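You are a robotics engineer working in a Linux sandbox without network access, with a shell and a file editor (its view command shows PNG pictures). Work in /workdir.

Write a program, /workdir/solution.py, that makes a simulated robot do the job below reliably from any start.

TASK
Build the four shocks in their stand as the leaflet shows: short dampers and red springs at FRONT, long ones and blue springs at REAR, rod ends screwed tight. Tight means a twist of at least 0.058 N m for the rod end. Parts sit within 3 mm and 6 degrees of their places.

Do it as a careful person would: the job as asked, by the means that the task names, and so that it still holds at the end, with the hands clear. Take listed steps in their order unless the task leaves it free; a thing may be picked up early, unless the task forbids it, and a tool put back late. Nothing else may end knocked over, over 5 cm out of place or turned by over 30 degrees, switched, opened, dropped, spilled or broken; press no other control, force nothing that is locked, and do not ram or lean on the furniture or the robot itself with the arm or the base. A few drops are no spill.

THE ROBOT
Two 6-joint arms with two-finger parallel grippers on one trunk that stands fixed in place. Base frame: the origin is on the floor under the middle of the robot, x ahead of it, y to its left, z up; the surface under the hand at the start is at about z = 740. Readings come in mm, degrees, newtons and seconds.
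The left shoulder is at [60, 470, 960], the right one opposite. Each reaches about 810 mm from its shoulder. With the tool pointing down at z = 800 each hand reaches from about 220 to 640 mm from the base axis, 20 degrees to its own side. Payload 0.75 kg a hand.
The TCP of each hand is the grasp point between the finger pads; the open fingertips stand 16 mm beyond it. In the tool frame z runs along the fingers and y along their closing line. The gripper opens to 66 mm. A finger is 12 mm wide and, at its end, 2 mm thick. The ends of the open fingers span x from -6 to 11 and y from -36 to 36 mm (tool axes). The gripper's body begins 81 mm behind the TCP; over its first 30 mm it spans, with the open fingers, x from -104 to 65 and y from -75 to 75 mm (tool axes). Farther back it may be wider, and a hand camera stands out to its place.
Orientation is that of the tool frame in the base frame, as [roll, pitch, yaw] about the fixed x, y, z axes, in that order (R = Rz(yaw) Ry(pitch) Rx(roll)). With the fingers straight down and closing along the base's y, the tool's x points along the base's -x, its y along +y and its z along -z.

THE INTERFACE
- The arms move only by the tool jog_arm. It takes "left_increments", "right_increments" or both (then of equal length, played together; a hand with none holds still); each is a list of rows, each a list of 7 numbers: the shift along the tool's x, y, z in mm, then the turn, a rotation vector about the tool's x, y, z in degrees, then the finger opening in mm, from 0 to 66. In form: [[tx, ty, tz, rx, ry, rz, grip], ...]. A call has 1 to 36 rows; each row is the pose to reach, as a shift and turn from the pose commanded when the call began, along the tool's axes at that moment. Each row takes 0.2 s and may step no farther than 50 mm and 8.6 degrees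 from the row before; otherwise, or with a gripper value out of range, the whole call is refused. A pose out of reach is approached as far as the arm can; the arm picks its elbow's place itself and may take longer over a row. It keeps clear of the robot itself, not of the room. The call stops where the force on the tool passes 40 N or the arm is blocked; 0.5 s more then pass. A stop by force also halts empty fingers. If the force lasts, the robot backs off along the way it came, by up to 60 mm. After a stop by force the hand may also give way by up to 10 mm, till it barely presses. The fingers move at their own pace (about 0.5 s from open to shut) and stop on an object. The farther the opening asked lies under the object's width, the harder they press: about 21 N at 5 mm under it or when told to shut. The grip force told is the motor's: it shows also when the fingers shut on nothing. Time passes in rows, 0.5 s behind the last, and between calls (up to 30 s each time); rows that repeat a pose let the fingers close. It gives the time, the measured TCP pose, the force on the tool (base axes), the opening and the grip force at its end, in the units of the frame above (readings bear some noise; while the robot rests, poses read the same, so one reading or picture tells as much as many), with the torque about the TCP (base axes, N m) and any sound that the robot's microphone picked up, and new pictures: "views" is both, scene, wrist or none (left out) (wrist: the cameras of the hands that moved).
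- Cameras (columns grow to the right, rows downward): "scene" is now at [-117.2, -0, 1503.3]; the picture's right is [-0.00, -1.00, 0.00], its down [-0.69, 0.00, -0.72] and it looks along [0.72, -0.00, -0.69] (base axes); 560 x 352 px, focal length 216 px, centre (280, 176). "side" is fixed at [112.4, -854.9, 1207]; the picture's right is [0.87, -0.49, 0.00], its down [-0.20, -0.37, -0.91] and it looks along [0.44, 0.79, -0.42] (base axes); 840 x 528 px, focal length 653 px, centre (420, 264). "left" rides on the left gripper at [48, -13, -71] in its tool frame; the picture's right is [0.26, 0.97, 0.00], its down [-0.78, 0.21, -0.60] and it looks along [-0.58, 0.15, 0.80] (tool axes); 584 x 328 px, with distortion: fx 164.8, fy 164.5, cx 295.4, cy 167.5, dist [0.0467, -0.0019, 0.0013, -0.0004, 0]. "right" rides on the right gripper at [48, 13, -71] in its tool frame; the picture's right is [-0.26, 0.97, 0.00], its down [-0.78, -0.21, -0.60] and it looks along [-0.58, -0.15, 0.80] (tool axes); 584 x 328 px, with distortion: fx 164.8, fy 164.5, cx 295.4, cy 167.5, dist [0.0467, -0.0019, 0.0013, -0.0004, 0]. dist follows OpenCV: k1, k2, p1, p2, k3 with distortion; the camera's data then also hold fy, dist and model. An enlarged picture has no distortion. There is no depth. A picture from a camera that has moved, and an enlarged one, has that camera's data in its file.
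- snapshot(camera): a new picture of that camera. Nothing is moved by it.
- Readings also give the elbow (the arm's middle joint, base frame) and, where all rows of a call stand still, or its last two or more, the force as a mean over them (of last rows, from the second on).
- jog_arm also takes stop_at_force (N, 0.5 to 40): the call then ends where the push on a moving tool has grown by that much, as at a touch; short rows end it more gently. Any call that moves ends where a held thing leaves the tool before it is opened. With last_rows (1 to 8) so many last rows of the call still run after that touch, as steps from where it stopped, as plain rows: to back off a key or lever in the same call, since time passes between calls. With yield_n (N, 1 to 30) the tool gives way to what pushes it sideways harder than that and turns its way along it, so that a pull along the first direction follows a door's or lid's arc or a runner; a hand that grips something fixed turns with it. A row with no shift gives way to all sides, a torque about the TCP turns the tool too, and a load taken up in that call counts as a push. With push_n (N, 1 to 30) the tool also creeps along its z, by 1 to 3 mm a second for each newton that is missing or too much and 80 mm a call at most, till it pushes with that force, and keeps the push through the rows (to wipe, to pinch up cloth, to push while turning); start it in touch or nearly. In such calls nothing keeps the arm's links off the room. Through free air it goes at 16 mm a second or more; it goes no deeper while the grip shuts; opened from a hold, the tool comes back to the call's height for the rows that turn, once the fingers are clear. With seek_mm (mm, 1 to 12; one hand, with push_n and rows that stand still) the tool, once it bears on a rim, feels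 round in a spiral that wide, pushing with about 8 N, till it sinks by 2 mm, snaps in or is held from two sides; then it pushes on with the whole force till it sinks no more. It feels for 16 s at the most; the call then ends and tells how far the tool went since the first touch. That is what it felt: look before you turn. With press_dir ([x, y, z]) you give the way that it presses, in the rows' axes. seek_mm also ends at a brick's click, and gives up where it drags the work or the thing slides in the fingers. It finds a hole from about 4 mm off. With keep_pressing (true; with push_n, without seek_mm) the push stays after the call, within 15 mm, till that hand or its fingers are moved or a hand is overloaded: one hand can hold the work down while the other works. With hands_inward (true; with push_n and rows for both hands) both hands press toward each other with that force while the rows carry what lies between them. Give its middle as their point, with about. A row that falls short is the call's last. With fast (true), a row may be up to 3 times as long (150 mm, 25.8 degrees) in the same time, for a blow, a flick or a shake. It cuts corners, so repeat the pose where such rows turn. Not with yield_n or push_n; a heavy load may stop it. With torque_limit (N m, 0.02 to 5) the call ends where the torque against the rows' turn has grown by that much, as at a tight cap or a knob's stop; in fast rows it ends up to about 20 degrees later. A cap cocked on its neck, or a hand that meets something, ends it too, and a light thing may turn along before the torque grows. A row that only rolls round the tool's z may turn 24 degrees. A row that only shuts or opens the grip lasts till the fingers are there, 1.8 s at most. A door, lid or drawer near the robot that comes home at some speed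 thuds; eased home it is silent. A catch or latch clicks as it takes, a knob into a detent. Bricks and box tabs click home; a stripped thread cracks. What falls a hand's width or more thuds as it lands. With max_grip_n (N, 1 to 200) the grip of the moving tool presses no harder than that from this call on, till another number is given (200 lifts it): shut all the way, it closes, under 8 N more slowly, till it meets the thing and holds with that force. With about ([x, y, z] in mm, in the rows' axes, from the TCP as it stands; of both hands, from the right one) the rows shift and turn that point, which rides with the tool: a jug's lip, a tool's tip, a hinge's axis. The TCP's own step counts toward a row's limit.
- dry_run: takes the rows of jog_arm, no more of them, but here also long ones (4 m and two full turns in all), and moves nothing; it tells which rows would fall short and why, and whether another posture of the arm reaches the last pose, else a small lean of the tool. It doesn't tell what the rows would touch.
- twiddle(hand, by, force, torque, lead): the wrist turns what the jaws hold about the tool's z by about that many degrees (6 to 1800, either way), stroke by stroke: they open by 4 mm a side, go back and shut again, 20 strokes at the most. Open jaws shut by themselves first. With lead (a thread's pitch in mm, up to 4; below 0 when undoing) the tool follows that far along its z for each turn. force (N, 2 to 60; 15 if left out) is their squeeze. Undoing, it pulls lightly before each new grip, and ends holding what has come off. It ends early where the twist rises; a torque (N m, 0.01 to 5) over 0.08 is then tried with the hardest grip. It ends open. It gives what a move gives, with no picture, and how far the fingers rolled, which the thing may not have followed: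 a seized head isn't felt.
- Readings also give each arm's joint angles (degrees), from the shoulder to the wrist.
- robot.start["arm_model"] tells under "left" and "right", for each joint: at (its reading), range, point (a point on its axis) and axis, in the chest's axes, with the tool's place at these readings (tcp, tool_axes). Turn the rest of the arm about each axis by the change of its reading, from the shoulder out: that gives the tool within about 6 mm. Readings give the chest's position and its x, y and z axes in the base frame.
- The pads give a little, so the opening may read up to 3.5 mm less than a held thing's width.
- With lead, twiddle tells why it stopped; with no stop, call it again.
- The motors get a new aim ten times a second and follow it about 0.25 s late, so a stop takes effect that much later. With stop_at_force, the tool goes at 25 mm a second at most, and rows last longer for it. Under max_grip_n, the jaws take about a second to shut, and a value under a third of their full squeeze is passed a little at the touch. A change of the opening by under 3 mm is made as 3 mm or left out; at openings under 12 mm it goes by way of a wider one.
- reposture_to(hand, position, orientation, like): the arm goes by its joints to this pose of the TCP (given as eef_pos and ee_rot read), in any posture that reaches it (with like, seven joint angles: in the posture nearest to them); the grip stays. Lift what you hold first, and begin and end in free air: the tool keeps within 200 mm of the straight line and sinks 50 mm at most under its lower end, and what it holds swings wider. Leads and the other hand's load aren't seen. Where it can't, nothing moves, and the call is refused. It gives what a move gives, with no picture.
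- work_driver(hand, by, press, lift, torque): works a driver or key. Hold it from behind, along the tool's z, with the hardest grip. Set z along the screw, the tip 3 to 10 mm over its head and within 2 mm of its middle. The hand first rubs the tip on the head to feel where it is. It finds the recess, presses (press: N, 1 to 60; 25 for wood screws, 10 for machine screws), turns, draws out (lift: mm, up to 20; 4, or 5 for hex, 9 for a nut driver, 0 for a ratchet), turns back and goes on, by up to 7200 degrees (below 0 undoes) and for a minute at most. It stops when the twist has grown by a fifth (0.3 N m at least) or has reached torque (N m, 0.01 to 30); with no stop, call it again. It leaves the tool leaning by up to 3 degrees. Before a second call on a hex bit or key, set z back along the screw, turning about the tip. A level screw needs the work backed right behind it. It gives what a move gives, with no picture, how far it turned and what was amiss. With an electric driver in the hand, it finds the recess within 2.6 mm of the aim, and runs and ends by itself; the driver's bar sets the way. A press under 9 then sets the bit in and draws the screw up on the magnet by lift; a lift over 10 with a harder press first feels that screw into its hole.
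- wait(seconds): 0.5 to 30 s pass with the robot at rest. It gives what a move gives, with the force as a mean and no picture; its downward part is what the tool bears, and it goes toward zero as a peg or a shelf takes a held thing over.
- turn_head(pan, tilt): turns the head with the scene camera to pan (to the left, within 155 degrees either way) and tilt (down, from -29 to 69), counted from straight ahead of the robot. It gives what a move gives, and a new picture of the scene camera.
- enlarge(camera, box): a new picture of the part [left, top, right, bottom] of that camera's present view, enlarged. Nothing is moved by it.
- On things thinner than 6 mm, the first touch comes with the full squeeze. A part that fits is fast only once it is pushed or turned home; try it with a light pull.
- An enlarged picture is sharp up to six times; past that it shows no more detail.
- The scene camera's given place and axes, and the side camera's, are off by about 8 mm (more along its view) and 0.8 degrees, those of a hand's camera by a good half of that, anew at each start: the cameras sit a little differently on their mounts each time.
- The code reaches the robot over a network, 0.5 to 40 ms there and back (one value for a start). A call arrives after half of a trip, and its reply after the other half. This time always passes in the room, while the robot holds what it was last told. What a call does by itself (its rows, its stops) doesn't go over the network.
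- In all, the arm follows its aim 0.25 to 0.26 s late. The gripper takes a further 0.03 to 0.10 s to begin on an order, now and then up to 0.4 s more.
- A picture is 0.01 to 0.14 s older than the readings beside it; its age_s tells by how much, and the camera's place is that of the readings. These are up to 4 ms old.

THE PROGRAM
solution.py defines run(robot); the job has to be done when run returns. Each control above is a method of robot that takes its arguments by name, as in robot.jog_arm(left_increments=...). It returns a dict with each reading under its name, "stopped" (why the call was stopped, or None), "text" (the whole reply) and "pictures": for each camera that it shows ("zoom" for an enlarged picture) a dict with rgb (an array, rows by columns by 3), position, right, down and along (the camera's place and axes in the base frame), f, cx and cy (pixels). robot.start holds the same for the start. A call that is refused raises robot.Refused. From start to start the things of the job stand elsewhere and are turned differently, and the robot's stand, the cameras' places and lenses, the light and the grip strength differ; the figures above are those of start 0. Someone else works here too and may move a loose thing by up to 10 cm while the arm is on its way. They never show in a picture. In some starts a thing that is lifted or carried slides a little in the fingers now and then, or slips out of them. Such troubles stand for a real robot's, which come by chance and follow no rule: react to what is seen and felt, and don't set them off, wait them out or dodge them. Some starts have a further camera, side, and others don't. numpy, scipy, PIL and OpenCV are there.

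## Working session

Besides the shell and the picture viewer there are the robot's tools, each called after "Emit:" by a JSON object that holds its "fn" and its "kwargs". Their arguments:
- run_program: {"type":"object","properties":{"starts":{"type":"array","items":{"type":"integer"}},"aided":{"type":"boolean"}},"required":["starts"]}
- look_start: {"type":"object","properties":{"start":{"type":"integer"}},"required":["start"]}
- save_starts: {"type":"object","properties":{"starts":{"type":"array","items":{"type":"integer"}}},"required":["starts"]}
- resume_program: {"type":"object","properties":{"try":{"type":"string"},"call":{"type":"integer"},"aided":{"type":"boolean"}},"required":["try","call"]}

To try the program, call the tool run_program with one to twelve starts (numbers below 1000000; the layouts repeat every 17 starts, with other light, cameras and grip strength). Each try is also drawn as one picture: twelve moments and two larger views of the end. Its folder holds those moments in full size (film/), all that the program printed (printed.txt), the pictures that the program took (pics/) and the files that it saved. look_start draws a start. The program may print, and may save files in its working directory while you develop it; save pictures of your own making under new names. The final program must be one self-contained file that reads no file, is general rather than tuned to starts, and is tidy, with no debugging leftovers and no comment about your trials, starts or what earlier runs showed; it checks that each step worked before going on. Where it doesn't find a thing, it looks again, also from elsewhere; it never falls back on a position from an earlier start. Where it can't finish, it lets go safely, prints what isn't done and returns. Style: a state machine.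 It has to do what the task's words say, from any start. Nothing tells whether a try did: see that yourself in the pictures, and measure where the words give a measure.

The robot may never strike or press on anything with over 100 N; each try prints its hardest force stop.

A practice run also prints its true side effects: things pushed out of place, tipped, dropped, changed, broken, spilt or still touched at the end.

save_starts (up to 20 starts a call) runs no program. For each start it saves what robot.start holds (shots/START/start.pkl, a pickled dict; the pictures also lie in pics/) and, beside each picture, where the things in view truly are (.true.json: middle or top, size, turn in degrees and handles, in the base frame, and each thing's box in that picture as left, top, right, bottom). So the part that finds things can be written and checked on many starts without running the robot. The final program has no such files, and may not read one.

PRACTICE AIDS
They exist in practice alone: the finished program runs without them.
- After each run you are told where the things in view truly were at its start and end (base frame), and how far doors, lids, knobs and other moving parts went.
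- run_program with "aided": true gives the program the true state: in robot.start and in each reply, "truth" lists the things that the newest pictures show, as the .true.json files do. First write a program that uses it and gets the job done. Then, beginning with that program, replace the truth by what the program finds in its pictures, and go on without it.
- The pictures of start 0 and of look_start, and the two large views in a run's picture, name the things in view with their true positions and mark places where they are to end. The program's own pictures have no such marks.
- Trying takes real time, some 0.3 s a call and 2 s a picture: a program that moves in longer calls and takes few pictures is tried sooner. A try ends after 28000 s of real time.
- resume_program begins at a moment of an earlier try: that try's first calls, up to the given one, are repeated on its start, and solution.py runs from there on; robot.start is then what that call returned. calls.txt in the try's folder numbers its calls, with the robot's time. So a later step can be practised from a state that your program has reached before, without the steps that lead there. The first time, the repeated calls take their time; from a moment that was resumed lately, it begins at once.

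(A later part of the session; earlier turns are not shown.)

```bash
cd /workdir && cat src/d_parts.py src/d_sight.py
```

```text
# ---------------------------------------------------------------- the parts and the gripper

def ring(radius, z, count=32):
    a = np.arange(count) * 360.0 / count
    return stack(radius * cos(a), radius * sin(a), z)


def lathe(*profile):
    """Corner points of a convex turned piece with these (radius, height) steps."""
    return np.concatenate([ring(radius, z) for radius, z in profile])


def eye(z, *profile):
    """A turned piece on edge at that height, with its bore along x."""
    return lathe(*profile)[:, ::-1] + z * Z


def patch(half_x, half_y, y):
    return np.array([[sx * half_x, y + sy * half_y, 0.0] for sx in (-1, 1) for sy in (-1, 1)])


def block(xs, ys, zs, step):
    """Points over the surface of a box."""
    axes = [np.linspace(low, high, int((high - low) / step) + 2) for low, high in (xs, ys, zs)]
    points = np.stack(np.meshgrid(*axes), -1).reshape(-1, 3)
    return points[((points == points.min(0)) | (points == points.max(0))).any(1)]


PAD = np.array([2.7, 0.0, 11.0])    # middle of the fingertips' pads in the tool frame
FINGER = np.array([[-68, -30, 26, 5, 31], [-40, -27, 26, 4, 29], [-20, -18, 18, 3, 19],
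                   [0, -9, 12, 1, 9], [16, -2, 8, 0, 2]], float)    # z, x from, x to, y from, y to
HAND = [((-40, 30), (-76, 76), (-108, -68)), ((-45, 28), (-32, 32), (-240, -108)),
        ((-117, -55), (-28, 28), (-152, -92)), ((40, 70), (-24, 24), (-88, -60))]
HAND_POINTS = np.concatenate([block(*box, step=18) for box in HAND])


def finger_points(gap, zs=(16, 12, 7, 1, -6, -14, -22, -31, -40, -54, -68)):
    x0, x1, y0, y1 = (np.interp(zs, FINGER[:, 0], column) for column in FINGER.T[1:])
    finger = np.concatenate([stack(x, y + gap / 2, zs) for x in (x0, (x0 + x1) / 2, x1) for y in (y0, y1)])
    return finger, finger * [1, -1, 1]


def gripper_points(gap):
    return np.concatenate([*finger_points(gap), HAND_POINTS])


class Shape:
    """Convex pieces of one colour, and covers that may hide some of their outline.

    On a creased shape each piece's outline also shows against the pieces listed after it.
    """

    def __init__(self, colour, pieces, covers=(), solid=True, creased=False):
        self.colour, self.pieces, self.covers = colour, list(pieces), list(covers)
        self.solid, self.creased, self.roughness = solid, creased, 0.06 if solid else 0.3


def damper_shape(extra, tab=False):
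    pieces = [lathe((9.75, 35), (9.75, 64.5 + extra), (6.7, 66.8 + extra)), lathe((6.7, 66.8 + extra), (5.8, 73 + extra))]
    if tab:
        pieces.append(np.array([[x * sx, y * sy, z] for x, y, z in ((3.1, 3.4, 0), (3.1, 6, 3.8), (3.1, 6, 14.7))
                                for sx in (-1, 1) for sy in (-1, 1)]))
    return Shape("black", pieces, [lathe((11.5, 14.7), (11.5, 24.5)), lathe((13, 28), (13, 35))])


CUP = Shape("white", [lathe((12.5, 8.5), (7, 14)), lathe((12.5, 4.5), (12.5, 8.5))], creased=True)
STAND_TOP, RACK_TOP, BOARD_TOP = 25.5, 22.0, 13.8
SLOT_PLACES = 56.0 * np.array([1.5, 0.5, -0.5, -1.5])    # along the stand, from FRONT to REAR
STAND = [Shape("red", [patch(19, 12, 56)]), Shape("blue", [patch(19, 12, -56)]),
         Shape("black", [patch(3.9, 6.4, y) for y in SLOT_PLACES])]
ROD_END = Shape("black", [lathe((5.1, 0), (5.5, 0.4), (5.5, 9.7), (3.7, 13)),
                          eye(18, (6.1, -3.7), (7, -2.9), (7, 2.9), (6.1, 3.7))])


KINDS = ["damper", "spring", "cup", "rod end"]    # in the leaflet's order
TAB = 14.7


class Part:
    """A part with its foot at p and its axis along R's z; an eye's bore runs along R's x."""

    def __init__(self, kind, long=False, p=np.zeros(3), R=np.eye(3)):
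        self.kind, self.p, self.R = kind, np.array(p, float), R
        self.round = kind in ("spring", "cup")
        self.long = long and kind in ("damper", "spring")
        self.extra = extra = 16.0 * self.long
        # Outline as (radius, top) steps; height of its coloured middle; height, gap and opening of its grip.
        self.steps, self.middle, self.waist, self.gaps, self.opening = {
            "damper": ([(6.5, TAB), (13, 35), (9.75, 73 + extra), (2, 108 + extra)], 51 + extra / 2, 54 + extra, (16.5, 20), 30),
            "spring": ([(12.5, 58 + extra)], 29 + extra / 2, 44 + extra, (21.5, 25.5), 36),
            "cup": ([(12.5, 9), (9.5, 14)], 9, 8.5, (21.5, 25.5), 36),
            "rod end": ([(5.5, 11), (7, 25)], 9, 18.5, (6, 14.2), 26)}[kind]
        self.height = self.steps[-1][1]
        self.shape = {"damper": damper_shape(extra), "cup": CUP, "rod end": ROD_END,
                      "spring": Shape("blue" if long else "red", [lathe((11.9, 0.3), (11.9, 57.7 + extra))], solid=False)}[kind]
        self.seat = None

    def __str__(self):
        return {"damper": ("short ", "long "), "spring": ("red ", "blue ")}.get(self.kind, [""])[self.long] + self.kind

    def moved(self, p, R):
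        part = copy.copy(self)
        part.p, part.R = np.array(p, float), R
        return part

    def hull(self):
        """Sets of points round the part as it stands, one for each step of its outline."""
        bottoms = [0] + [top for _, top in self.steps]
        return [lathe((radius, bottom), (radius, top)) @ self.R.T + self.p for (radius, top), bottom in zip(self.steps, bottoms)]

    def in_hand(self):
        return np.concatenate(self.moved(*self.seat).hull())

    def at(self, height):
        return self.p + height * self.R[:, 2]

    def upright(self):
        return self.R[2, 2] > 0.9

    def beads(self):
        """The part as a row of balls: x, y, z and radius."""
        heights = np.linspace(4, self.height - 4, int(self.height / 8) + 1)
        return np.array([[*self.at(h), next(radius for radius, top in self.steps if top >= h)] for h in heights])

    def posts(self):
        """The part as upright posts: rows of x, y, radius and top."""
        if self.upright():
            return [[*self.at(top)[:2], radius, self.at(top)[2]] for radius, top in self.steps]
        return [[x, y, radius, z + radius] for x, y, z, radius in self.beads()]

    def distance(self, other):
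        a, b = self.beads()[:, None], other.beads()
        return (norm(a[..., :3] - b[..., :3]) - a[..., 3] - b[..., 3]).min()

    def rests(self):
        """The ways in which the part may rest, the usual one first: height of its middle, and attitudes."""
        def lying(tilt, period=360, roll=0):
            return [rot_z(a) @ rot_y(tilt) @ rot_z(roll) for a in np.arange(0, period, 15)]

        upright, board = [np.eye(3)], BOARD_TOP
        if self.kind == "damper":
            return [(7.3 + self.middle, upright), (11.3, lying(95))]
        if self.kind == "spring":
            return [(self.middle, upright), (12.5, lying(90, 180))]
        if self.kind == "cup":
            return [(self.middle, upright), (board + self.middle, upright), (12.5, lying(90))]
        upright, flat, on_edge = lying(0, 180), lying(95), lying(85, roll=90)
        return [(board + 9, upright), (9, upright), (5.1, flat), (board + 5.1, flat), (6.2, on_edge), (board + 6.2, on_edge)]


class Slab:
    """A block on the mat; with a slope it leans back along its own x."""

    def __init__(self, middle, yaw, half, top, slope=0.0):
        self.middle, self.yaw, self.half, self.top, self.slope = middle * [1, 1, 0], yaw, half, top, slope

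    def aside(self, points):
        u, v, z = np.moveaxis((points - self.middle) @ rot_z(self.yaw), -1, 0)
        return np.maximum(np.abs(u - self.slope * z) - self.half[0], np.abs(v) - self.half[1])

    def corners(self):
        return np.concatenate([patch(*self.half, 0) + z * Z for z in (0, self.top)]) @ rot_z(self.yaw).T + self.middle


class Obstacles:
    """Everything on the mat as upright posts and slabs; higher is always clearer."""

    def __init__(self, posts, slabs):
        self.posts, self.slabs = np.array(posts, float).reshape(-1, 4), slabs

    def ceiling(self):
        return max(self.posts[:, 3].max(initial=0), 60.0) + 14

    def clearance(self, points):
        """The least distance from each set of points to an obstacle."""
        points = points.astype(np.float32)
        low, high = points.reshape(-1, 3).min(0) - 30, points.reshape(-1, 3).max(0) + 30
        x, y, z = np.moveaxis(points, -1, 0)
        least = np.full(points.shape[:-2], 30.0)

        def distance(aside, above):
            outside = np.hypot(np.maximum(aside, 0), np.maximum(above, 0))
            return (outside + np.minimum(np.maximum(aside, above), 0)).min(-1)

        for px, py, radius, top in self.posts.astype(np.float32):
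            if low[0] < px < high[0] and low[1] < py < high[1] and low[2] < top:
                least = np.minimum(least, distance(np.hypot(x - px, y - py) - radius, z - top))
        for slab in self.slabs:
            least = np.minimum(least, distance(slab.aside(points), z - slab.top))
        return least


# ---------------------------------------------------------------- fitting shapes to pictures

def evidence(view, shape, point):
    """Where the picture has the shape's colour; a spring's coils are closed into one patch."""
    colour = view.colour(shape.colour)
    if shape.solid:
        return colour
    reach = 7.0 * view.scale(point)
    key = shape.colour, round(np.log(reach) * 4)
    if key not in view.maps:
        pad = int(reach) + 2
        away = cv2.distanceTransform(np.pad(colour < 0.5, pad, constant_values=True).astype(np.uint8), cv2.DIST_L2, 5)
        depth = cv2.distanceTransform((away < reach).astype(np.uint8), cv2.DIST_L2, 5)[pad:-pad, pad:-pad]
        view.maps[key] = cv2.GaussianBlur(ramp(depth - reach, -1.0, 1.0).astype(np.float32), (0, 0), 1.0)
    return view.maps[key]


def outline(view, shape, p, R, spacing=0.8):
    """Points of the shape (in its own frame) that make its outline in the view, and the outward normals."""
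    hulls = []
    for points in shape.pieces + shape.covers:
        uv = view.project(points @ R.T + p)
        order = cv2.convexHull(uv.astype(np.float32), returnPoints=False)[:, 0]
        along = np.roll(uv[order], -1, 0) - uv[order]
        hulls.append((points[order], uv[order], unit(along[:, ::-1] * [1, -1]), norm(along)))
    found, scale = [], view.scale(p)
    for k, (points, uv, normals, lengths) in enumerate(hulls[:len(shape.pieces)]):
        ends = np.cumsum(lengths)
        at = np.arange(0, ends[-1], max(spacing * scale, ends[-1] / 150))
        edge = np.searchsorted(ends, at, "right")
        share = ((ends[edge] - at) / lengths[edge])[:, None]
        spots = share * points[edge] + (1 - share) * np.roll(points, -1, 0)[edge]
        beyond = view.project(spots @ R.T + p) + 0.3 * scale * normals[edge]
        free = np.ones(len(at), bool)
        for _, corners, outward, _ in hulls[:k] + ([] if shape.creased else hulls[k + 1:]):
            free &= (beyond @ outward.T - dot(corners, outward)).max(1) > 0
        found.append((spots[free], normals[edge][free]))
    return [np.concatenate(column) for column in zip(*found)]


def match(views, shape, p, R, shifts=np.zeros((1, 3))):
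    """For each shift of the pose: how far the shape's colour is inside its outline and not outside (1 at best)."""
    hits, count, whole = 0.0, 0.0, 5
    for view in views:
        if not view.inside(view.project(p), -60 * view.scale(p)):
            continue
        points, normals = outline(view, shape, p, R, spacing=1.6)
        step = max(1.5 * view.scale(p), 1.5) * normals
        uv = view.project(points @ R.T + p + shifts[:, None])
        colour = evidence(view, shape, p)
        seen = view.inside(uv + step) * (1 - sample(view.blocked, uv + step)) * (1 - sample(view.blocked, uv - step))
        inner, outer = sample(colour, uv - step), sample(colour, uv + step)
        hits = hits + (seen * inner * (1 - (0.4 if shape.creased else 0.8) * outer)).sum(1)
        count, whole = count + seen.sum(1), max(whole, len(points))
    return np.zeros(len(shifts)) + hits / np.maximum(count, 0.55 * whole)


def spread(radius, step, axes=(X, Y)):
    """Shifts that fill a disc."""
    ticks = step * np.arange(-int(radius / step), int(radius / step) + 1)
    shifts = np.stack(np.meshgrid(ticks, ticks), -1).reshape(-1, 2)
    return shifts[norm(shifts) <= radius] @ np.array(axes)


def search(views, shape, poses, shifts):
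    """The best of these poses under the best of these shifts, as (score, p, R)."""
    best = (-1.0, None, None)
    for p, R in poses:
        scores = match(views, shape, p, R, shifts)
        if scores.max() > best[0]:
            best = scores.max(), p + shifts[scores.argmax()], R
    return best


def edges(view, shape, p, R, reach):
    """The outline's points in view, their normals, and where along these the picture has the shape's edge."""
    points, normals = outline(view, shape, p, R)
    scale = view.scale(p)
    uv = view.project(points @ R.T + p)
    side = int(max(0.35 * scale, 2))
    span = int(max(reach * scale, 2))
    band = uv[:, None] + normals[:, None] * np.arange(-span - side, span + side + 1)[:, None]
    near = slice(span, span + 2 * side + 1)
    seen = view.inside(band[:, near]).all(1) & (sample(view.blocked, band[:, near]).max(1) < 0.5)
    points, normals, uv, band = points[seen], normals[seen], uv[seen], band[seen]
    if not seen.any():
        return points, normals, np.zeros(0), np.zeros(0)
    colour = sample(evidence(view, shape, p), band)
    values = np.sqrt(sample(view.rgb, band) / view.mat[1]) if shape.solid else colour[..., None]
    slope = norm(ndimage.gaussian_filter1d(values, max(1.0, 0.08 * scale), axis=1, order=1, mode="nearest"))
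    usable = view.inside(band, 2) * (1 - sample(view.blocked, band))
    strength = (slope * usable)[:, side:-side] * colour[:, :-2 * side] * (1 - (0.4 if shape.creased else 0.9) * colour[:, 2 * side:])
    strength *= 1 - 0.4 * np.linspace(-1, 1, 2 * span + 1) ** 2
    peak, rows = strength[:, 1:-1].argmax(1) + 1, np.arange(len(points))
    before, top, after = (slope[rows, peak + side + k] for k in (-1, 0, 1))
    fine = np.clip(0.5 * (before - after) / np.minimum(before - 2 * top + after, -1e-6), -1, 1)
    quality = np.minimum(strength[rows, peak] / 0.012, 1) ** 2
    return points, normals, dot(uv, normals) + peak - span + fine, quality


def fit(views, shapes, p, R, doubt, pivot=None, frame=np.eye(3), start=None, reaches=(2.5, 1.5, 0.8, 0.5)):
    """Refines a pose by the shapes' edges in the views; returns it and the share of the outline that fits.

    doubt holds the standard errors of the given pose: shifts along the frame's axes and turns round the pivot.
    """
    pivot, doubt = p if pivot is None else pivot, np.array(doubt, float)

    def posed(x):
        turn = rot(frame @ x[3:])
        return pivot + turn @ (p - pivot) + frame @ x[:3], turn @ R

    x, share = np.zeros(6), 0.0
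    if start is not None:
        x[3:] = rotvec(start[1] @ R.T) @ frame
        x[:3] = (start[0] - posed(x)[0]) @ frame
    for reach in reaches:
        found = [(view, shape, *edges(view, shape, *posed(x), reach)) for view in views for shape in shapes]
        quality = np.concatenate([item[-1] for item in found])
        if len(quality) < 10:
            return *posed(x), 0.0

        def misfit(x):
            now_p, now_R = posed(x)
            return np.concatenate([(seen - dot(view.project(points @ now_R.T + now_p), normals)) / view.scale(p)
                                   for view, _, points, normals, seen, _ in found])

        noise = np.concatenate([np.full(len(points), shape.roughness + 0.5 / view.scale(p)) for view, shape, points, *_ in found])
        for step in range(4):
            error = misfit(x)
            slope = np.array([error - misfit(x + 0.01 * e) for e in np.eye(6)]).T / 0.01
            weight = quality / (2 * noise) ** 2 / (1 + (error / np.maximum(reach * 0.6 ** step, 1.5 * noise)) ** 2) ** 2
            x = x + np.linalg.solve(slope.T @ (slope * weight[:, None]) + np.diag(doubt ** -2),
                                    slope.T @ (weight * error) - x / doubt ** 2)
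        share = ((np.abs(misfit(x)) < 0.15 + 1.5 * noise) & (quality > 0.3)).mean()
    return *posed(x), share
```

```bash
cd /workdir && cat src/e_bench.py src/f_plan.py
```

```text
# ---------------------------------------------------------------- what stands where

CELL = 2.5
CELLS = stack(np.arange(170, 900, CELL)[:, None], np.arange(-660, 660, CELL), 0)


def chart(views, height, picture):
    """What picture(view) shows over each cell of the mat at that height; nan where it is hidden."""
    layers = []
    for view in views:
        uv = view.project(CELLS + height * Z)
        layers.append(np.where(view.inside(uv) & (sample(view.blocked, uv) < 0.5), sample(picture(view), uv), np.nan))
    return np.array(layers)


def shown(views, height, colour):
    """The cells over which some view shows that colour."""
    return (chart(views, height, lambda view: view.colour(colour)) > 0.5).any(0)


def morph(mask, operation, radius):
    size = 2 * int(radius / CELL) + 1
    return cv2.morphologyEx(mask.astype(np.uint8), operation, cv2.getStructuringElement(cv2.MORPH_ELLIPSE, (size, size))) > 0


def blobs(mask, least_area):
    """The cells of each connected patch of at least that many square mm."""
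    count, labels, stats, _ = cv2.connectedComponentsWithStats(mask.astype(np.uint8))
    return [CELLS[labels == k] for k in range(1, count) if stats[k, cv2.CC_STAT_AREA] * CELL ** 2 >= least_area]


class Bench:
    """The stand with the parts mounted in each slot, the loose parts, and what else is in the way."""

    def __init__(self):
        self.stand = self.leaflet = self.open_mat = None
        self.boards, self.loose = [], []
        self.shocks = [[] for _ in SLOT_PLACES]
        self.tight = [False] * len(SLOT_PLACES)

    def slot(self, index):
        p, R = self.stand
        return p + SLOT_PLACES[index] * R[:, 1]

    def mounted(self):
        return [part for shock in self.shocks for part in shock]

    def due(self, index, kind, long=None):
        """A part of that kind at its final place in that slot."""
        long = index >= 2 if long is None else long
        height = {"damper": 0, "spring": 34, "cup": 88, "rod end": 101.8}[kind] + 16 * long * (kind in KINDS[2:])
        return Part(kind, long, self.slot(index) + (height - TAB) * Z, self.stand[1])

    def stand_slabs(self):
        p, R = self.stand
        return [Slab(p, atan2(R[1, 0], R[0, 0]), (23, half), top) for half, top in ((121, STAND_TOP), (143, 8))]

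    def obstacles(self, *left_out, more=()):
        parts = [part for part in self.loose + self.mounted() if part not in left_out] + list(more)
        return Obstacles([post for part in parts for post in part.posts()], self.stand_slabs() + self.boards + self.leaflet)

    def missing(self):
        """One part of each sort that is short, and how many are."""
        names = [str(part) for part in self.loose + self.mounted()]
        sorts = [(Part(kind, long), 2) for kind in KINDS[:2] for long in (False, True)] + [(Part(kind), 4) for kind in KINDS[2:]]
        return [(part, count - names.count(str(part))) for part, count in sorts if names.count(str(part)) < count]

    def find_stand(self, views):
        found = []
        for cells in blobs(shown(views, STAND_TOP, "red"), 400):
            shifts, p = spread(8, 2.0), cells.mean(0) + [0, -56, STAND_TOP]
            for R in rot_z(np.array([0.0, -4, 4])):
                scores = sum(match(views, shape, p, R, shifts) for shape in STAND) / len(STAND)
                found.append((scores.max(), p + shifts[scores.argmax()], R))
        score, p, R = max(found, key=lambda item: item[0], default=(0, None, None))
        if score > 0.5:
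            self.stand = fit(views, STAND, p, R, [3, 3, 0.2, 0.02, 0.02, 3])[:2]

    def find_furniture(self, views):
        """Finds the free mat, the wooden boards and the leaflet."""
        mat = shown(views, 0, "mat")
        table = morph(morph(mat, cv2.MORPH_OPEN, 8), cv2.MORPH_CLOSE, 70)
        self.boards, self.leaflet = [], []
        wood = shown(views, 1, "wood") & shown(views, BOARD_TOP - 1, "wood") & ~mat & ~shown(views, BOARD_TOP - 1, "mat")
        for cells in blobs(morph(morph(wood & table, cv2.MORPH_OPEN, 3), cv2.MORPH_CLOSE, 16), 2000):
            middle, size, yaw = cv2.minAreaRect(cells[:, :2].astype(np.float32))
            yaw, size = (yaw, size) if size[0] < size[1] else (yaw + 90, size[::-1])
            self.boards.append(Slab(np.r_[middle, 0], wrap(yaw, 180), np.array(size) / 2 + 2, RACK_TOP))
        paper = morph(morph(shown(views, 0, "white") & ~mat, cv2.MORPH_CLOSE, 16), cv2.MORPH_OPEN, 26)
        for cells in blobs(paper & (CELLS[..., 0] > self.stand[0][0] + 70) & (np.abs(CELLS[..., 1]) < 450), 15000):
            near = np.percentile(cells[:, 0], 0.5)
            across = cells[cells[:, 0] < near + 45, 1]
            self.leaflet.append(Slab(np.array([near + 90, (across.min() + across.max()) / 2, 0]), 0, (92, np.ptp(across) / 2 + 8), 300, 0.2))
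        self.table = table & ~np.any([slab.aside(CELLS) < 3 for slab in self.stand_slabs() + self.leaflet], 0)
        self.open_mat = mat

    def proposals(self, views, sort):
        """Resting poses in which a part of that sort would explain a patch of its colour, each with its score."""
        blurred = {id(view): cv2.blur(view.colour(sort.shape.colour), (5, 5)) for view in views}
        for order, (height, attitudes) in enumerate(sort.rests()):
            layers = chart(views, height, lambda view: blurred[id(view)])
            agreed = ((layers > 0.3).sum(0) > (layers <= 0.3).sum(0)) & self.table
            for cells in blobs(morph(agreed, cv2.MORPH_CLOSE, 3), 12 if sort.height < 30 else 150):
                middle = cells.mean(0)
                cells = cells[::len(cells) // 150 + 1] - middle
                poses = [(middle + height * Z - sort.middle * R[:, 2], R) for R in attitudes]
                score, p, R = search(views, sort.shape, poses[::2], cells)
                if score > 0.3:
                    poses = [(p + sort.middle * (R - other)[:, 2], other) for other in attitudes if norm(rotvec(other @ R.T)) < 20]
                    score, p, R = search(views, sort.shape, poses, spread(2.6, 1.2))
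                    yield score - 0.03 * (order > 0), sort.moved(p, R)

    def find_parts(self, views):
        """Adds the loose parts that these views show and that are not yet accounted for."""
        outlines = [slab.corners() for slab in self.stand_slabs()]
        views = [view.masked(outlines + [piece for part in self.loose + self.mounted() for piece in part.hull()], 1.5) for view in views]
        for least in (0.68, 0.5):
            found = [item for sort, _ in self.missing() for item in self.proposals(views, sort)]
            for score, part in sorted(found, key=lambda item: -item[0] - 0.1 * (item[1].kind == "damper")):
                wanted = any(str(sort) == str(part) for sort, _ in self.missing())
                if not wanted or score < least or any(part.distance(other) < -6 for other in self.loose):
                    continue
                if match(views, part.shape, part.p, part.R)[0] > least - 0.08:
                    turn = 0.1 if part.upright() and part.kind != "rod end" else 10
                    part.p, part.R, _ = fit(views, [part.shape], part.p, part.R, [2, 2, 0.5, 0.5, 0.5, turn], part.at(part.middle))
                    part.score = score
                    self.loose.append(part)
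                    views = [view.masked(part.hull(), 0.5) for view in views]
        for part in self.loose:
            board = min(self.boards, key=lambda slab: slab.aside(part.p), default=None)
            if part.kind == "damper" and part.upright() and board:
                part.R = rot_z(board.yaw)


# ---------------------------------------------------------------- grasp planning

TILTS = np.arange(-35.0, 61.0, 5.0)
SPINS = np.arange(-180.0, 180.0, 7.5)
NEVER = 1000.0


def hand_pose(p, R, height, spin, tilt):
    """The tool's pose with its pads that high on the axis of a part at (p, R)."""
    tool = R @ attitude(spin, tilt)
    return p + height * R[:, 2] - tool @ PAD, tool


def posture_cost(arm, p, R):
    """Grows as the arm nears a joint limit, full stretch or a straight wrist."""
    q = arm.joints(p, R)
    room = stack(arm.margin(q) / 10, (q[..., 2] - 12) / 24, (q[..., 4] - 12) / 18).min(-1)
    return np.where(room > 0.15, 10 * np.clip(1 - room, 0, 1) ** 2, NEVER) + np.abs(q[..., 3]) / 90


def access_cost(arm, obstacles, p, R, lift, gap, allowed=True):
    """Cost of coming straight down by lift to each pose and working there with that opening."""
    cost = np.where(allowed, np.max([posture_cost(arm, p + h * Z, R) for h in np.linspace(0, lift, 4)], 0), NEVER)
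    fit = cost < NEVER
    if fit.any():
        points = gripper_points(gap) @ R[fit].mT + p[fit][:, None]
        floor = points[..., 2] - np.where(gripper_points(gap)[:, 2] > 5, -6.0, 1.0)
        room = np.minimum(obstacles.clearance(points), floor.min(1))
        cost[fit] += np.where(room > 1.0, 14 * np.clip(1 - room / 8, 0, 1) ** 2, NEVER)
    return cost


def grasp_costs(arm, obstacles, part, p, R, gap, tilts=TILTS, allowed=True):
    """Cost by tilt and spin of holding the part at the pose (p, R), from and back to clear height."""
    hand_p, hand_R = hand_pose(p, R, part.waist, SPINS[None], tilts[:, None])
    level = np.abs(hand_R[..., 2, 1]) < 0.2
    return access_cost(arm, obstacles, hand_p, hand_R, max(obstacles.ceiling() - p[2], 20), gap, level & allowed)
```

```bash
cd /workdir; cat build.sh; cat dev/common.py dev/ops.py dev/t14.py
```

```text
#!/bin/bash
# build.sh [dev files...]: library + given dev files -> solution.py
cat src/*.py "$@" > solution.py; python3 -m py_compile solution.py


import pickle,time
np.set_printoptions(precision=2,suppress=True,linewidth=200)
def calib(robot):
    arms=[Arm(robot,'right'),Arm(robot,'left')]
    for A in arms: A.anchor(A.joints(np.array([300,-A.mirror*330,280.]),attitude(0,0)))
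    for A in arms:
        m=A.mirror; t=time.process_time()
        for k,(x,y,z,az,ln) in enumerate([(330,330,170,20,0),(330,330,170,-60,0),(330,330,170,100,0),(300,80,170,55,0),(400,50,180,50,35),(380,150,170,85,30),(400,300,170,-15,30),(430,420,170,10,25),(400,420,170,10,-20),(520,100,180,40,20),(250,420,300,0,0)]):
            A.swing(np.array([x,-m*y,z*1.]),attitude(m*az,ln))
            if k==10: break
            v=A.look(9.0 if len(A.sightings)<1 else 4.5 if len(A.sightings)<3 else 3.0)
            if v.errors is None: print('miss',k); continue
            A.sightings.append((A.q,v.p,v.R,v.errors)); r=A.calibrate()
        print(A.side,r.max(),A.calibration[12:15],time.process_time()-t)
    return arms
def park(A):
    p,R=A.pose()
    if p[2]<200: A.move(np.r_[p[:2],200],R)
    A.swing(np.array([250,-A.mirror*420,300.]),attitude(0,0))
def dump(v): return dict(v.__dict__,rgb=np.clip(v.rgb,0,255).astype(np.uint8),blocked=v.blocked.astype(np.uint8),maps={})
import os,sys
FLOG=[]; PICS={}
_lf=Arm.learn_friction
def _lf2(self,lag,direction,slid):
    FLOG.append((self.side,self.q.copy(),lag,direction,slid,self.load(self.q),self.lag(self.q,direction),self.jitter())); _lf(self,lag,direction,slid)
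Arm.learn_friction=_lf2
class Count:
    def __init__(s,robot,n=0): s.r=robot; s.n=n; s.start=robot.start; s.Refused=robot.Refused
    def __getattr__(s,k):
        f=getattr(s.__dict__['r'],k)
        def g(**a):
            s.n+=1; return f(**a)
        return g
def checkpoint(name,obj,robot):
    import io
    class Pk(pickle.Pickler):
        def persistent_id(s,o): return 'robot' if o is robot else o.__name__ if isinstance(o,type) and o.__name__ in globals() and o.__module__==Count.__module__ else None
    with open('ck_%s.pkl'%name,'wb') as f: Pk(f).dump((robot.n,obj))
    name[0]=='s' and name[1].isdigit() or print('checkpoint',name,robot.n)
def restore(path,robot):
    class Up(pickle.Unpickler):
        def persistent_load(s,k): return robot if k=='robot' else globals()[k]
    robot.n,obj=Up(open(path,'rb')).load(); return obj
def keep(name,v,shape=None,p=None,R=None):
    PICS['%02d %s'%(len(PICS),name)]=(dump(v),None if shape is None else outline(v,shape,p,R)[0]@R.T+p)
def flush(): pickle.dump((PICS,FLOG),open('log.pkl','wb'))
def extra(r): return [l for l in r['text'].split('\n') if not l.startswith(('left_','right_','clock','chest','head','right joints','left joints'))]
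def cone(A,eye,az0,az1,lean,pad=PAD,step=7.0):
    n=int(abs(az1-az0)/step)+1
    return [A.joints(eye-attitude(a,lean)@pad,attitude(a,lean)) for a in np.linspace(az0,az1,n+1)[1:]]
def push(A,path,grip=None,**o):
    cmds,last,direction=[],A.q,np.zeros(6)
    for q in path:
        step=q-last; mv=np.abs(step)>0.02; direction=np.where(mv,np.sign(step),direction); last=np.where(mv,q,last); cmds.append((q+A.lag(q,direction),A.grip if grip is None else grip))
    return A.send(cmds,**o)
def roll(A): return np.array(A.reply[A.side+'_wrist_torque'])@A.forward(A.q)[1][:,2]
def truth(r,near,rad=12): return [(t['name'][:7],t['centre'],t['yaw'],t['tilt']) for t in r['truth'] if norm(np.array(t['centre'][:2])-near[:2])<rad]
class Lab:
    def __init__(s,robot):
        s.robot=robot; s.Rr,s.L=calib(robot); s.setup()
    def setup(s):
        parts=[Part('damper',l,[x,y,7.3],rot_z(0)) for l,x,y,a in [(0,596,191,-100),(0,597,287,-93),(1,596,239,-86),(1,595,143,-79)]]
        parts+=[Part('spring',l,[x,y,0]) for l,x,y in [(0,484,225),(0,359,242),(1,400,164),(1,509,155)]]
        parts+=[Part('cup',0,[x,y,0]) for x,y in [(481,-481),(553,-74),(305,-265),(447,-57)]]
        parts+=[Part('rod end',0,[x,y,13.5],rot_z(a+90)) for x,y,a in [(545,-289,-97),(549,-331,-87),(553,-372,-77)]]
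        for p in parts: p.p+=[-2,1,0]
        s.parts=parts; s.stand=np.array([505.5,-50.5,STAND_TOP])
        s.slabs=[(s.stand,0,(23,121),STAND_TOP,0),(np.array([596,215]),0,(20,100),22,0),(np.array([549,-351]),5,(18,90),14,0),(np.array([740,0]),0,(50,200),300,0.3)]
        s.slots=[s.stand+y*Y for y in SLOT_PLACES]
        for A in (s.L,s.Rr): A.friction=A.FRICTION.copy(); A.friction_doubt=np.array([np.diag(r**2) for r in A.FRICTION_DOUBT])
    def obst(s,*ex): return Obstacles([r for p in s.parts if p not in ex for r in p.posts()],s.slabs)
    def other(s,A): return s.L if A is s.Rr else s.Rr
    def sight(s,A,part,radius=10,doubt=(20,20,.4,.5,.5,.1),name='sight',w=None):
        w=w or A.look(); z=A.zoom(w,[part.at(0),part.at(part.height)] if part.kind!='damper' else [part.at(35),part.at(part.height)],radius+10)
        sc,p,R=search(z,part.shape,[(part.p,part.R)],spread(radius,1.0)); p,R,sh=fit([z],[part.shape],p,R,doubt)
        print(name,part.kind,'%.2f %.2f'%(sc,sh),p-part.p,rotvec(R@part.R.T)); keep(name,z,part.shape,p,R); part.p,part.R=p,R
    def pick(s,A,part,tilt,allowed=True):
        c=grasp_costs(A,s.obst(part),part,part.p,part.R,part.opening,np.array([tilt],float),allowed)[0]; spin=SPINS[c.argmin()]
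        p,R=hand_pose(part.p,part.R,part.waist,spin,tilt); print('pick',part.kind,'%.1f'%c.min(),spin,tilt); assert c.min()<NEVER
        A.swing(p+(145-part.p[2])*Z,R,part.opening); A.move(p+(part.height-part.waist+15)*Z,R); s.sight(A,part,doubt=(20,20,.4,.5,.5,20 if part.kind=='rod end' else .1))
        p,R=hand_pose(part.p,part.R,part.waist,spin,tilt); e=A.settle(p,R,1.0,4); hp,hR=A.pose(); part.seat=hR.T@(part.p-hp),hR.T@part.R
        print('err %.2f'%e,'gap',A.squeeze(0)); A.move(hp+(145-part.p[2])*Z,hR)
    def pose_for(s,part,foot,R):
        hR=R@part.seat[1].T; return foot-hR@part.seat[0],hR
    def place_R(s,A,part,foot,yaws):
        Rs=rot_z(np.array(yaws,float))@part.seat[1].T; ps=foot-Rs@part.seat[0]
        c=access_cost(A,s.obst(part),ps,Rs,max(145-foot[2],20),part.opening); print('place cost %.1f'%c.min(),'yaw',yaws[c.argmin()]); assert c.min()<NEVER; return rot_z(yaws[c.argmin()])
    def watch(s,A,point,hR):
        B=s.other(A); az0=atan2(*(hR@[-1,0,1])[1::-1]); az=SPINS; R=attitude(az,35); p=np.r_[point[:2],175]-150*heading(az)
        c=posture_cost(B,p,R)+((np.abs(wrap(az-az0))-90)/15)**2; k=c.argmin(); print('watch',az0,az[k],'%.1f'%c[k]); B.swing(p[k],R[k],66); return B,B.look()
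    def gauge(s,A,B,wb,part,target,pts,yaws=(0,)):
        wa=A.look(); hp,hR=A.pose(); part.p,part.R=hp+hR@part.seat[0],hR@part.seat[1]
        pts=list(pts)+[part.at(0),part.at(min(part.height,part.waist))]
        views=[A.zoom(wa,pts,13),B.zoom(wb,pts,13)]
        views[1]=views[1].masked([f@hR.T+hp for f in finger_points(A.gap)])
        shape=damper_shape(16*part.long,True) if part.kind=='damper' else part.shape
        if target:
            shapes,tp,tR=target
            for v in views:
                ray=unit(tp-v.p); a=unit(np.cross(Z,ray)); fr=np.array([a,np.cross(ray,a),ray]).T
                p,R,sh=fit([v.masked(part.hull(),2)],shapes,tp,tR,[3,3,.3,.01,.01,.01],frame=fr); print(' reg %.2f'%sh,(p-tp)@fr); v.p=v.p-(p-tp)
                keep('target',v,shapes[-1],tp,tR)
            if shapes is STAND: views=[v.masked([x+tp for x in STAND[2].pieces],.3) for v in views]
        best=None
        for yaw in yaws:
            r=fit(views,[shape],part.p,part.R@rot_z(yaw),[3,3,3,5,5,8 if part.kind in('damper','rod end') else .1],pivot=part.at(part.waist))
            if best is None or r[2]>best[2]: best=r
        p,R,sh=best; print('held',part.kind,'%.2f'%sh,p-part.p,rotvec(R@part.R.T)); part.seat=hR.T@(p-hp),hR.T@R; part.p,part.R=p,R
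        for v in views: keep('held',v,shape,p,R)
    def put(s,A,part,entry,yaws,depth,target=None,pts=(),fityaws=(0,)):
        R=s.place_R(A,part,entry-depth*Z,yaws); p,hR=s.pose_for(part,entry,R); A.swing(p+max(145-entry[2],20)*Z,hR); A.move(p+18*Z,hR)
        B,wb=s.watch(A,entry,hR); s.gauge(A,B,wb,part,target,[entry]+list(pts),fityaws)
        if len(yaws)>2: R=rot_z(atan2(part.R[1,0],part.R[0,0]))
        o=[]; d=A.lower(part.seat[0],entry,s.pose_for(part,entry,R)[1],depth,log=o); print('depth %.1f'%d,' | '.join('%.1f %.1f %.1f'%tuple(x) for x in o[4:]))
        keep('down',B.zoom(wb,[entry,entry+40*Z],15)); part.p,part.R=entry-d*Z,R; return B,wb,d
    def release(s,A,part):
        A.squeeze(part.opening); p,R=A.pose(); A.move(p+(part.height-part.waist+25)*Z,R)
def run(robot):
    arms=[Arm(robot,'right'),Arm(robot,'left')]; out={}
    for A in arms: A.anchor(A.joints(np.array([300,-A.mirror*330,280.]),attitude(0,0)))
    for A in arms:
        m=A.mirror; t=time.process_time(); A.calibration[12:15]=arms[0].calibration[12:15]; miss=[]
        for k,(x,y,z,az,ln) in enumerate([(330,330,190,20,0),(330,330,170,-60,0),(330,330,170,100,0),(300,80,170,55,0),(400,50,180,50,35),(380,150,170,85,30),(400,300,170,-15,30),(430,420,170,10,25),(400,420,170,10,-20),(520,100,180,40,20)]):
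            A.swing(np.array([x,-m*y,z*1.]),attitude(m*az,ln),145)
            v=A.look(9.0 if len(A.sightings)<1 else 4.5 if len(A.sightings)<3 else 3.0)
            if v.errors is None: miss.append(k); continue
            A.sightings.append((A.q,v.p,v.R,v.errors)); r=A.calibrate()
        A.swing(np.array([190,-m*280,430.]),attitude(m*8,26),145,0)
        print(miss,'%.1f'%r.max(),A.calibration[12:15].round(),end=' ')
    for k,(x,y,z,az,ln) in enumerate([(190,280,430,8,26),(270,170,380,5,8),(400,430,370,45,25)]):
        for A in arms: A.swing(np.array([x,-A.mirror*y,z*1.]),attitude(A.mirror*az,ln),145,0)
        for A in arms:
            v=A.panorama(); p,R=A.camera(); out[A.side,k]=dump(v); out[A.side,k,'w']=dump(A.placed(robot.snapshot(camera=A.side)['pictures'][A.side]))
            print('X' if v.errors is None else '%.1f'%norm(rotvec(v.R@R.T)),end=' ')
    out['cal']=[A.calibration for A in arms]
    pickle.dump(out,open('pano.pkl','wb'))
```

```bash
cd /workdir && cat exp/lib.py exp/sv1.py sh.py; cat dev/t9.py dev/t10.py dev/t11.py dev/t12.py
```

```text
import glob,json,sys,pickle,os
import numpy as np
from PIL import Image
np.set_printoptions(precision=2,suppress=True,linewidth=200)
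exec(''.join(open(f).read() for f in sorted(glob.glob('/workdir/src/*.py'))))
def loadpic(f):
    p=json.load(open(f[:-4]+'.json')); p['rgb']=np.array(Image.open(f).convert('RGB')); return p
def save(ims,fn='/workdir/v/a.png',cols=2):
    ims=[np.clip(i if i.ndim==3 else np.dstack([i]*3),0,255).astype(np.uint8) for i in ims]
    h=max(i.shape[0] for i in ims); w=max(i.shape[1] for i in ims); M=np.zeros((h*((len(ims)+cols-1)//cols),w*cols,3),np.uint8)
    for k,i in enumerate(ims): M[k//cols*h:k//cols*h+i.shape[0],k%cols*w:k%cols*w+i.shape[1]]=i
    Image.fromarray(M).save(fn)
def undump(d):
    v=View.__new__(View); v.__dict__.update(d); v.rgb=v.rgb.astype(np.float32); v.maps={}
    v.blocked=d['blocked'].astype(np.float32) if 'blocked' in d else 0*v.rgb[...,0]
    if 'mat' not in d: v.mat=np.array([125,152,122.])
    return v
def label(im,t):
    im=np.clip(im,0,255).astype(np.uint8).copy(); cv2.putText(im,t,(3,14),0,0.45,(255,255,0),1); return im
def rectify(v,foot,axis,w,z0,z1,s=12,gain=1.0):
    side=unit(np.cross(foot+axis*(z0+z1)/2-v.p,axis)); us=np.arange(-w,w,1/s); zs=np.arange(z1,z0,-1/s)
    I=np.clip(255*(np.clip(sample(v.rgb,v.project(foot+us[None,:,None]*side+zs[:,None,None]*axis)),0,255)/255)**gain,0,255).astype(np.uint8).copy()
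    for z in range(int(z0)+1,int(z1)):
        r=int((z1-z)*s); cv2.line(I,(0,r),(16 if z%5==0 else 7,r),(255,255,0))
        if z%5==0: cv2.putText(I,str(z),(18,r+4),0,.4,(255,255,0)); I[r,45::6]=(255,0,0)
    for u in range(-int(w),int(w)):
        c=int((u+w)*s); cv2.line(I,(c,0),(c,16 if u%5==0 else 7),(255,255,0))
        if u%5==0: I[::6,c]=(255,0,0)
    return I
def topview(v,c,hx,hy,z,s=4,step=10):
    xs=np.arange(c[0]+hx,c[0]-hx,-1/s); ys=np.arange(c[1]+hy,c[1]-hy,-1/s)
    I=np.clip(sample(v.rgb,v.project(stack(xs[:,None],ys[None],z))),0,255).astype(np.uint8).copy()
    for x in range(int(c[0]-hx)//step*step+step,int(c[0]+hx),step): r=int((c[0]+hx-x)*s); I[r,30::5]=(255,255,0); cv2.putText(I,str(x),(0,r+4),0,.35,(255,255,0))
    for y in range(int(c[1]-hy)//step*step+step,int(c[1]+hy),step): r=int((c[1]+hy-y)*s); I[14::5,r]=(255,255,0); cv2.putText(I,str(y),(r-10,10),0,.3,(255,255,0))
    return I
def overlay(v,shape,p,R,t='',flip=True):
    I=np.clip(v.rgb+v.blocked[...,None]*[0,0,50],0,255).astype(np.uint8).copy(); pts,n=outline(v,shape,p,R)
    for u in v.project(pts@R.T+p): cv2.circle(I,tuple(np.clip(u*16,-1e6,1e6).astype(int).tolist()),10,(255,0,255),-1,cv2.LINE_AA,4)
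    return label(I[::-1,::-1] if flip else I,t)
def show(run,sel=None,cols=4,sc=0.7,fn='/workdir/v/a.png',gain=1.0):
    PICS=pickle.load(open(glob.glob('/workdir/runs/%s*/log.pkl'%run)[0],'rb'))[0]; ims=[]
    for i,(k,(d,pts)) in enumerate(PICS.items()):
        if sel is not None and not any(s==i or isinstance(s,str) and s in k for s in sel): continue
        v=undump(d); I=np.clip(255*(v.rgb/255)**gain+v.blocked[...,None]*[0,0,30],0,255).astype(np.uint8).copy()
        if pts is not None:
            for u in v.project(pts): cv2.circle(I,tuple(np.clip(u*16,-1e6,1e6).astype(int).tolist()),12,(255,0,255),-1,cv2.LINE_AA,4)
        ims.append(label(cv2.resize(I[::-1,::-1] if I.shape[1]==584 else I,None,fx=sc,fy=sc,interpolation=cv2.INTER_AREA),k))
    save(ims,fn,cols)
class FakeRobot:
    def __init__(s,n=0): s.start=pickle.load(open('/workdir/shots/%d/start.pkl'%n,'rb')); s.Refused=Exception
def table(c,tilts,lo=-90,hi=90):
    m=(SPINS>=lo)&(SPINS<=hi); print('   ',' '.join('%3d'%x for x in SPINS[m]))
    for t,r in zip(tilts,c): print('%3d'%t,' '.join('  .' if x>=NEVER else '%3d'%x for x in r[m]))
def pano(n,ks=(0,)):
    o=pickle.load(open(sorted(glob.glob('/workdir/runs/*_start%d/pano.pkl'%n))[-1],'rb')); return [undump(o[s,k]) for k in ks for s in('left','right')],o['cal']
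def cmap(v):
    C=dict(black=(255,0,255),white=(255,255,255),red=(255,0,0),blue=(0,80,255),wood=(200,150,0),mat=(0,70,0))
    return sum(v.colour(k)[...,None]*np.array(c) for k,c in C.items())
def things(n): return json.load(open('/workdir/shots/%d/pics/000_scene.true.json'%(n%17)))['things']
def compare(B,n):
    out=[]; left=list(B.loose)
    for t in things(n):
        c=np.array(t['centre'])-[0,0,740]; nm=t['name'].replace('spring cup','cup'); cand=[p for p in left if str(p)==nm]
        p=min(cand,key=lambda p:norm(p.at(p.height/2)-c),default=None)
        if p is None or norm(p.at(p.height/2)-c)>15: out.append('MISSING %s %s'%(nm,c)); continue
        left.remove(p); tilt=angle(p.R[:,2],Z); e=p.at(p.height/2)-c
        if abs(e[2])>2.5 or abs(tilt-t['tilt'])>6.5 or norm(e)>9 or p.score<.62: out.append('%s %s err %s tilt %.0f/%d sc %.2f'%(nm,c,e.round(),tilt,t['tilt'],p.score))
        elif nm=='rod end' and tilt<10 and abs(wrap(atan2(p.R[1,0],p.R[0,0])-t['yaw']-90,180))>12: out.append('yaw %s %.0f'%(c,wrap(atan2(p.R[1,0],p.R[0,0])-t['yaw']-90,180)))
    return out+['EXTRA %s %s %.2f'%(p,p.p.round(),p.score) for p in left]
exec(open('/workdir/exp/lib.py').read())
import time
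for n in map(int,sys.argv[1:]):
    V,cal=pano(n); t=time.time(); B=Bench(); B.find_stand(V); t1=time.time(); B.find_furniture(V); t2=time.time(); B.find_parts(V)
    print(n,B.stand[0].round(1),'%.1f'%rotvec(B.stand[1])[2],[(s.middle[:2].round().tolist(),round(s.yaw),np.round(s.half).tolist()) for s in B.boards+B.leaflet],'%.1f %.1f %.1f s'%(t1-t,t2-t1,time.time()-t2),compare(B,n))
    pickle.dump((B,cal),open('/tmp/bench%d.pkl'%n,'wb'))
import sys
exec(open('/workdir/exp/lib.py').read())
a=sys.argv[1:]; kw=dict(x.split('=') for x in a if '=' in x); a=[x for x in a if '=' not in x]
sel=[]
for x in a[1:]:
    if x[0].isdigit(): r=[int(t) for t in x.split('-')]; sel+=list(range(r[0],r[-1]+1))
    else: sel.append(x)
show(a[0],sel or None,int(kw.get('c',4)),float(kw.get('s',.7)),gain=float(kw.get('g',1)))
def cone(A,eye,az0,az1,lean,pad=PAD,step=7.0):
    n=int(abs(az1-az0)/step)+1
    return [A.joints(eye-attitude(a,lean)@pad,attitude(a,lean)) for a in np.linspace(az0,az1,n+1)[1:]]
def run(robot):
    robot=Count(robot); s=restore('/workdir/runs/023_start0/ck_down.pkl',robot); L,A=s.L,s.Rr
    try:
        e=s.parts[12]; tip=s.parts[1].at(108); pad=e.seat[0]+18*e.seat[1][:,2]; eye=tip+16.7*Z; print(pad,A.spot(pad)-eye)
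        def rep(n,pad): 
            r=A.reply; print(n,A.spot(pad)-eye,'az %.1f'%atan2(*A.pose()[1][1::-1,2]),A.gap,r['right_contact_force'],r['right_wrist_torque'],[l for l in r['text'].split('\n') if not l.startswith(('left_','right_','clock','chest','head','right joints'))])
        L.swing(np.r_[tip[:2],175]-170*heading(-70),attitude(-70,35)); s.wb=L.look()
        for a in (85,55,25):
            A.glide(cone(A,eye-5*Z,a,a-30,35,pad),dwell=1,free=False); rep('turn',pad)
        keep('turned',L.zoom(s.wb,[tip,tip+25*Z],15))
        A.squeeze(26); rep('open',pad)
        for k in range(8):
            A.glide(cone(A,eye,-5,85,35),dwell=2); rep('back',PAD); k%2 or keep('back',L.zoom(s.wb,[tip,tip+25*Z],15))
            A.squeeze(0); rep('shut',PAD)
            A.glide(cone(A,eye-4*Z,85,-5,35),dwell=1,free=False); rep('turn',PAD)
            A.squeeze(26); rep('open',PAD)
        keep('end',L.zoom(s.wb,[tip,tip+25*Z],15))
        checkpoint('five',s,robot)
    finally: flush()
def run(robot):
    robot=Count(robot); s=restore('/workdir/runs/025_start0/ck_five.pkl',robot); L,A=s.L,s.Rr
    try:
        e=s.parts[12]; tip=s.parts[1].at(108); eye=tip+14*Z
        for k in range(60):
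            A.glide(cone(A,eye,-5,85,35),dwell=1); z=A.spot(PAD)[2]
            if k%4==0: keep('back',L.zoom(s.wb,[tip,tip+25*Z],15))
            if k>8: checkpoint('s%d'%k,s,robot)
            g=A.squeeze(0)
            st=push(A,cone(A,eye-4*Z,85,-5,35),torque_limit=0.12); print(k,'%.1f'%z,g,A.gap,'%.1f %.3f'%(atan2(*A.pose()[1][1::-1,2]),roll(A)),extra(A.reply))
            A.squeeze(26); eye=eye-0.175*Z
            if st: break
        keep('end',L.zoom(s.wb,[tip,tip+25*Z],15))
    finally: flush()
def run(robot):
    robot=Count(robot); s=restore('/workdir/runs/026_start0/ck_s15.pkl',robot); L,A=s.L,s.Rr
    try:
        e=s.parts[12]; tip=s.parts[1].at(108); eye=tip+11.4*Z
        for k in range(3):
            g=A.squeeze(0); out=[]
            for a in np.arange(85,-5,-6.):
                st=push(A,cone(A,eye-4*Z,a,a-6,35)*2); out.append('%.0f %.2f %.1f%s'%(atan2(*A.pose()[1][1::-1,2]),roll(A)/cos(35),A.gap,''.join(extra(A.reply))))
            print(g,' | '.join(out)); keep('end',L.zoom(s.wb,[tip,tip+25*Z],15))
            A.squeeze(26); A.glide(cone(A,eye,-5,85,35),dwell=1);keep('end',L.zoom(s.wb,[tip,tip+25*Z],15))
    finally: flush()
def run(robot):
    robot=Count(robot); s=restore('/workdir/runs/026_start0/ck_s15.pkl',robot); L,A=s.L,s.Rr
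    try:
        e=s.parts[12]; tip=s.parts[1].at(108); eye=tip+12.4*Z
        robot.jog_arm(right_increments=[[0]*6+[26.]],max_grip_n=12); a=85
        for lim in (.04,.05,.06,.07,.08,.1,.12,.15):
            g=A.squeeze(0); f=A.reply['right_grip_force']
            if g<5: break
            st=push(A,cone(A,eye-2*Z,a,-5,35,step=5),torque_limit=lim); a=atan2(*A.pose()[1][1::-1,2]); ro=roll(A)/cos(35); g2=A.gap
            t0=truth(robot.snapshot(camera='left'),tip)
            A.squeeze(26); t=truth(robot.snapshot(camera='left'),tip)
            print(lim,g,f,g2,'%.1f %.2f'%(a,ro),bool(st),A.spot(PAD)-eye,[x[2] for x in t0],[x[2] for x in t],[x[1] for x in t if 'spring ' in x[0]])
            A.shift(25*Z); print(A.spot(PAD)-eye); A.anchor(A.q+A.lag(A.q,np.zeros(6)))
            a=[x[2] for x in t if 'rod' in x[0]][0]%90; a+=90*(a<25); R=attitude(a,35); A.move(eye+20*Z-R@PAD,R); A.settle(eye-R@PAD,R,1.0,3)
        keep('end',L.zoom(s.wb,[tip,tip+25*Z],15))
    finally: flush()
```

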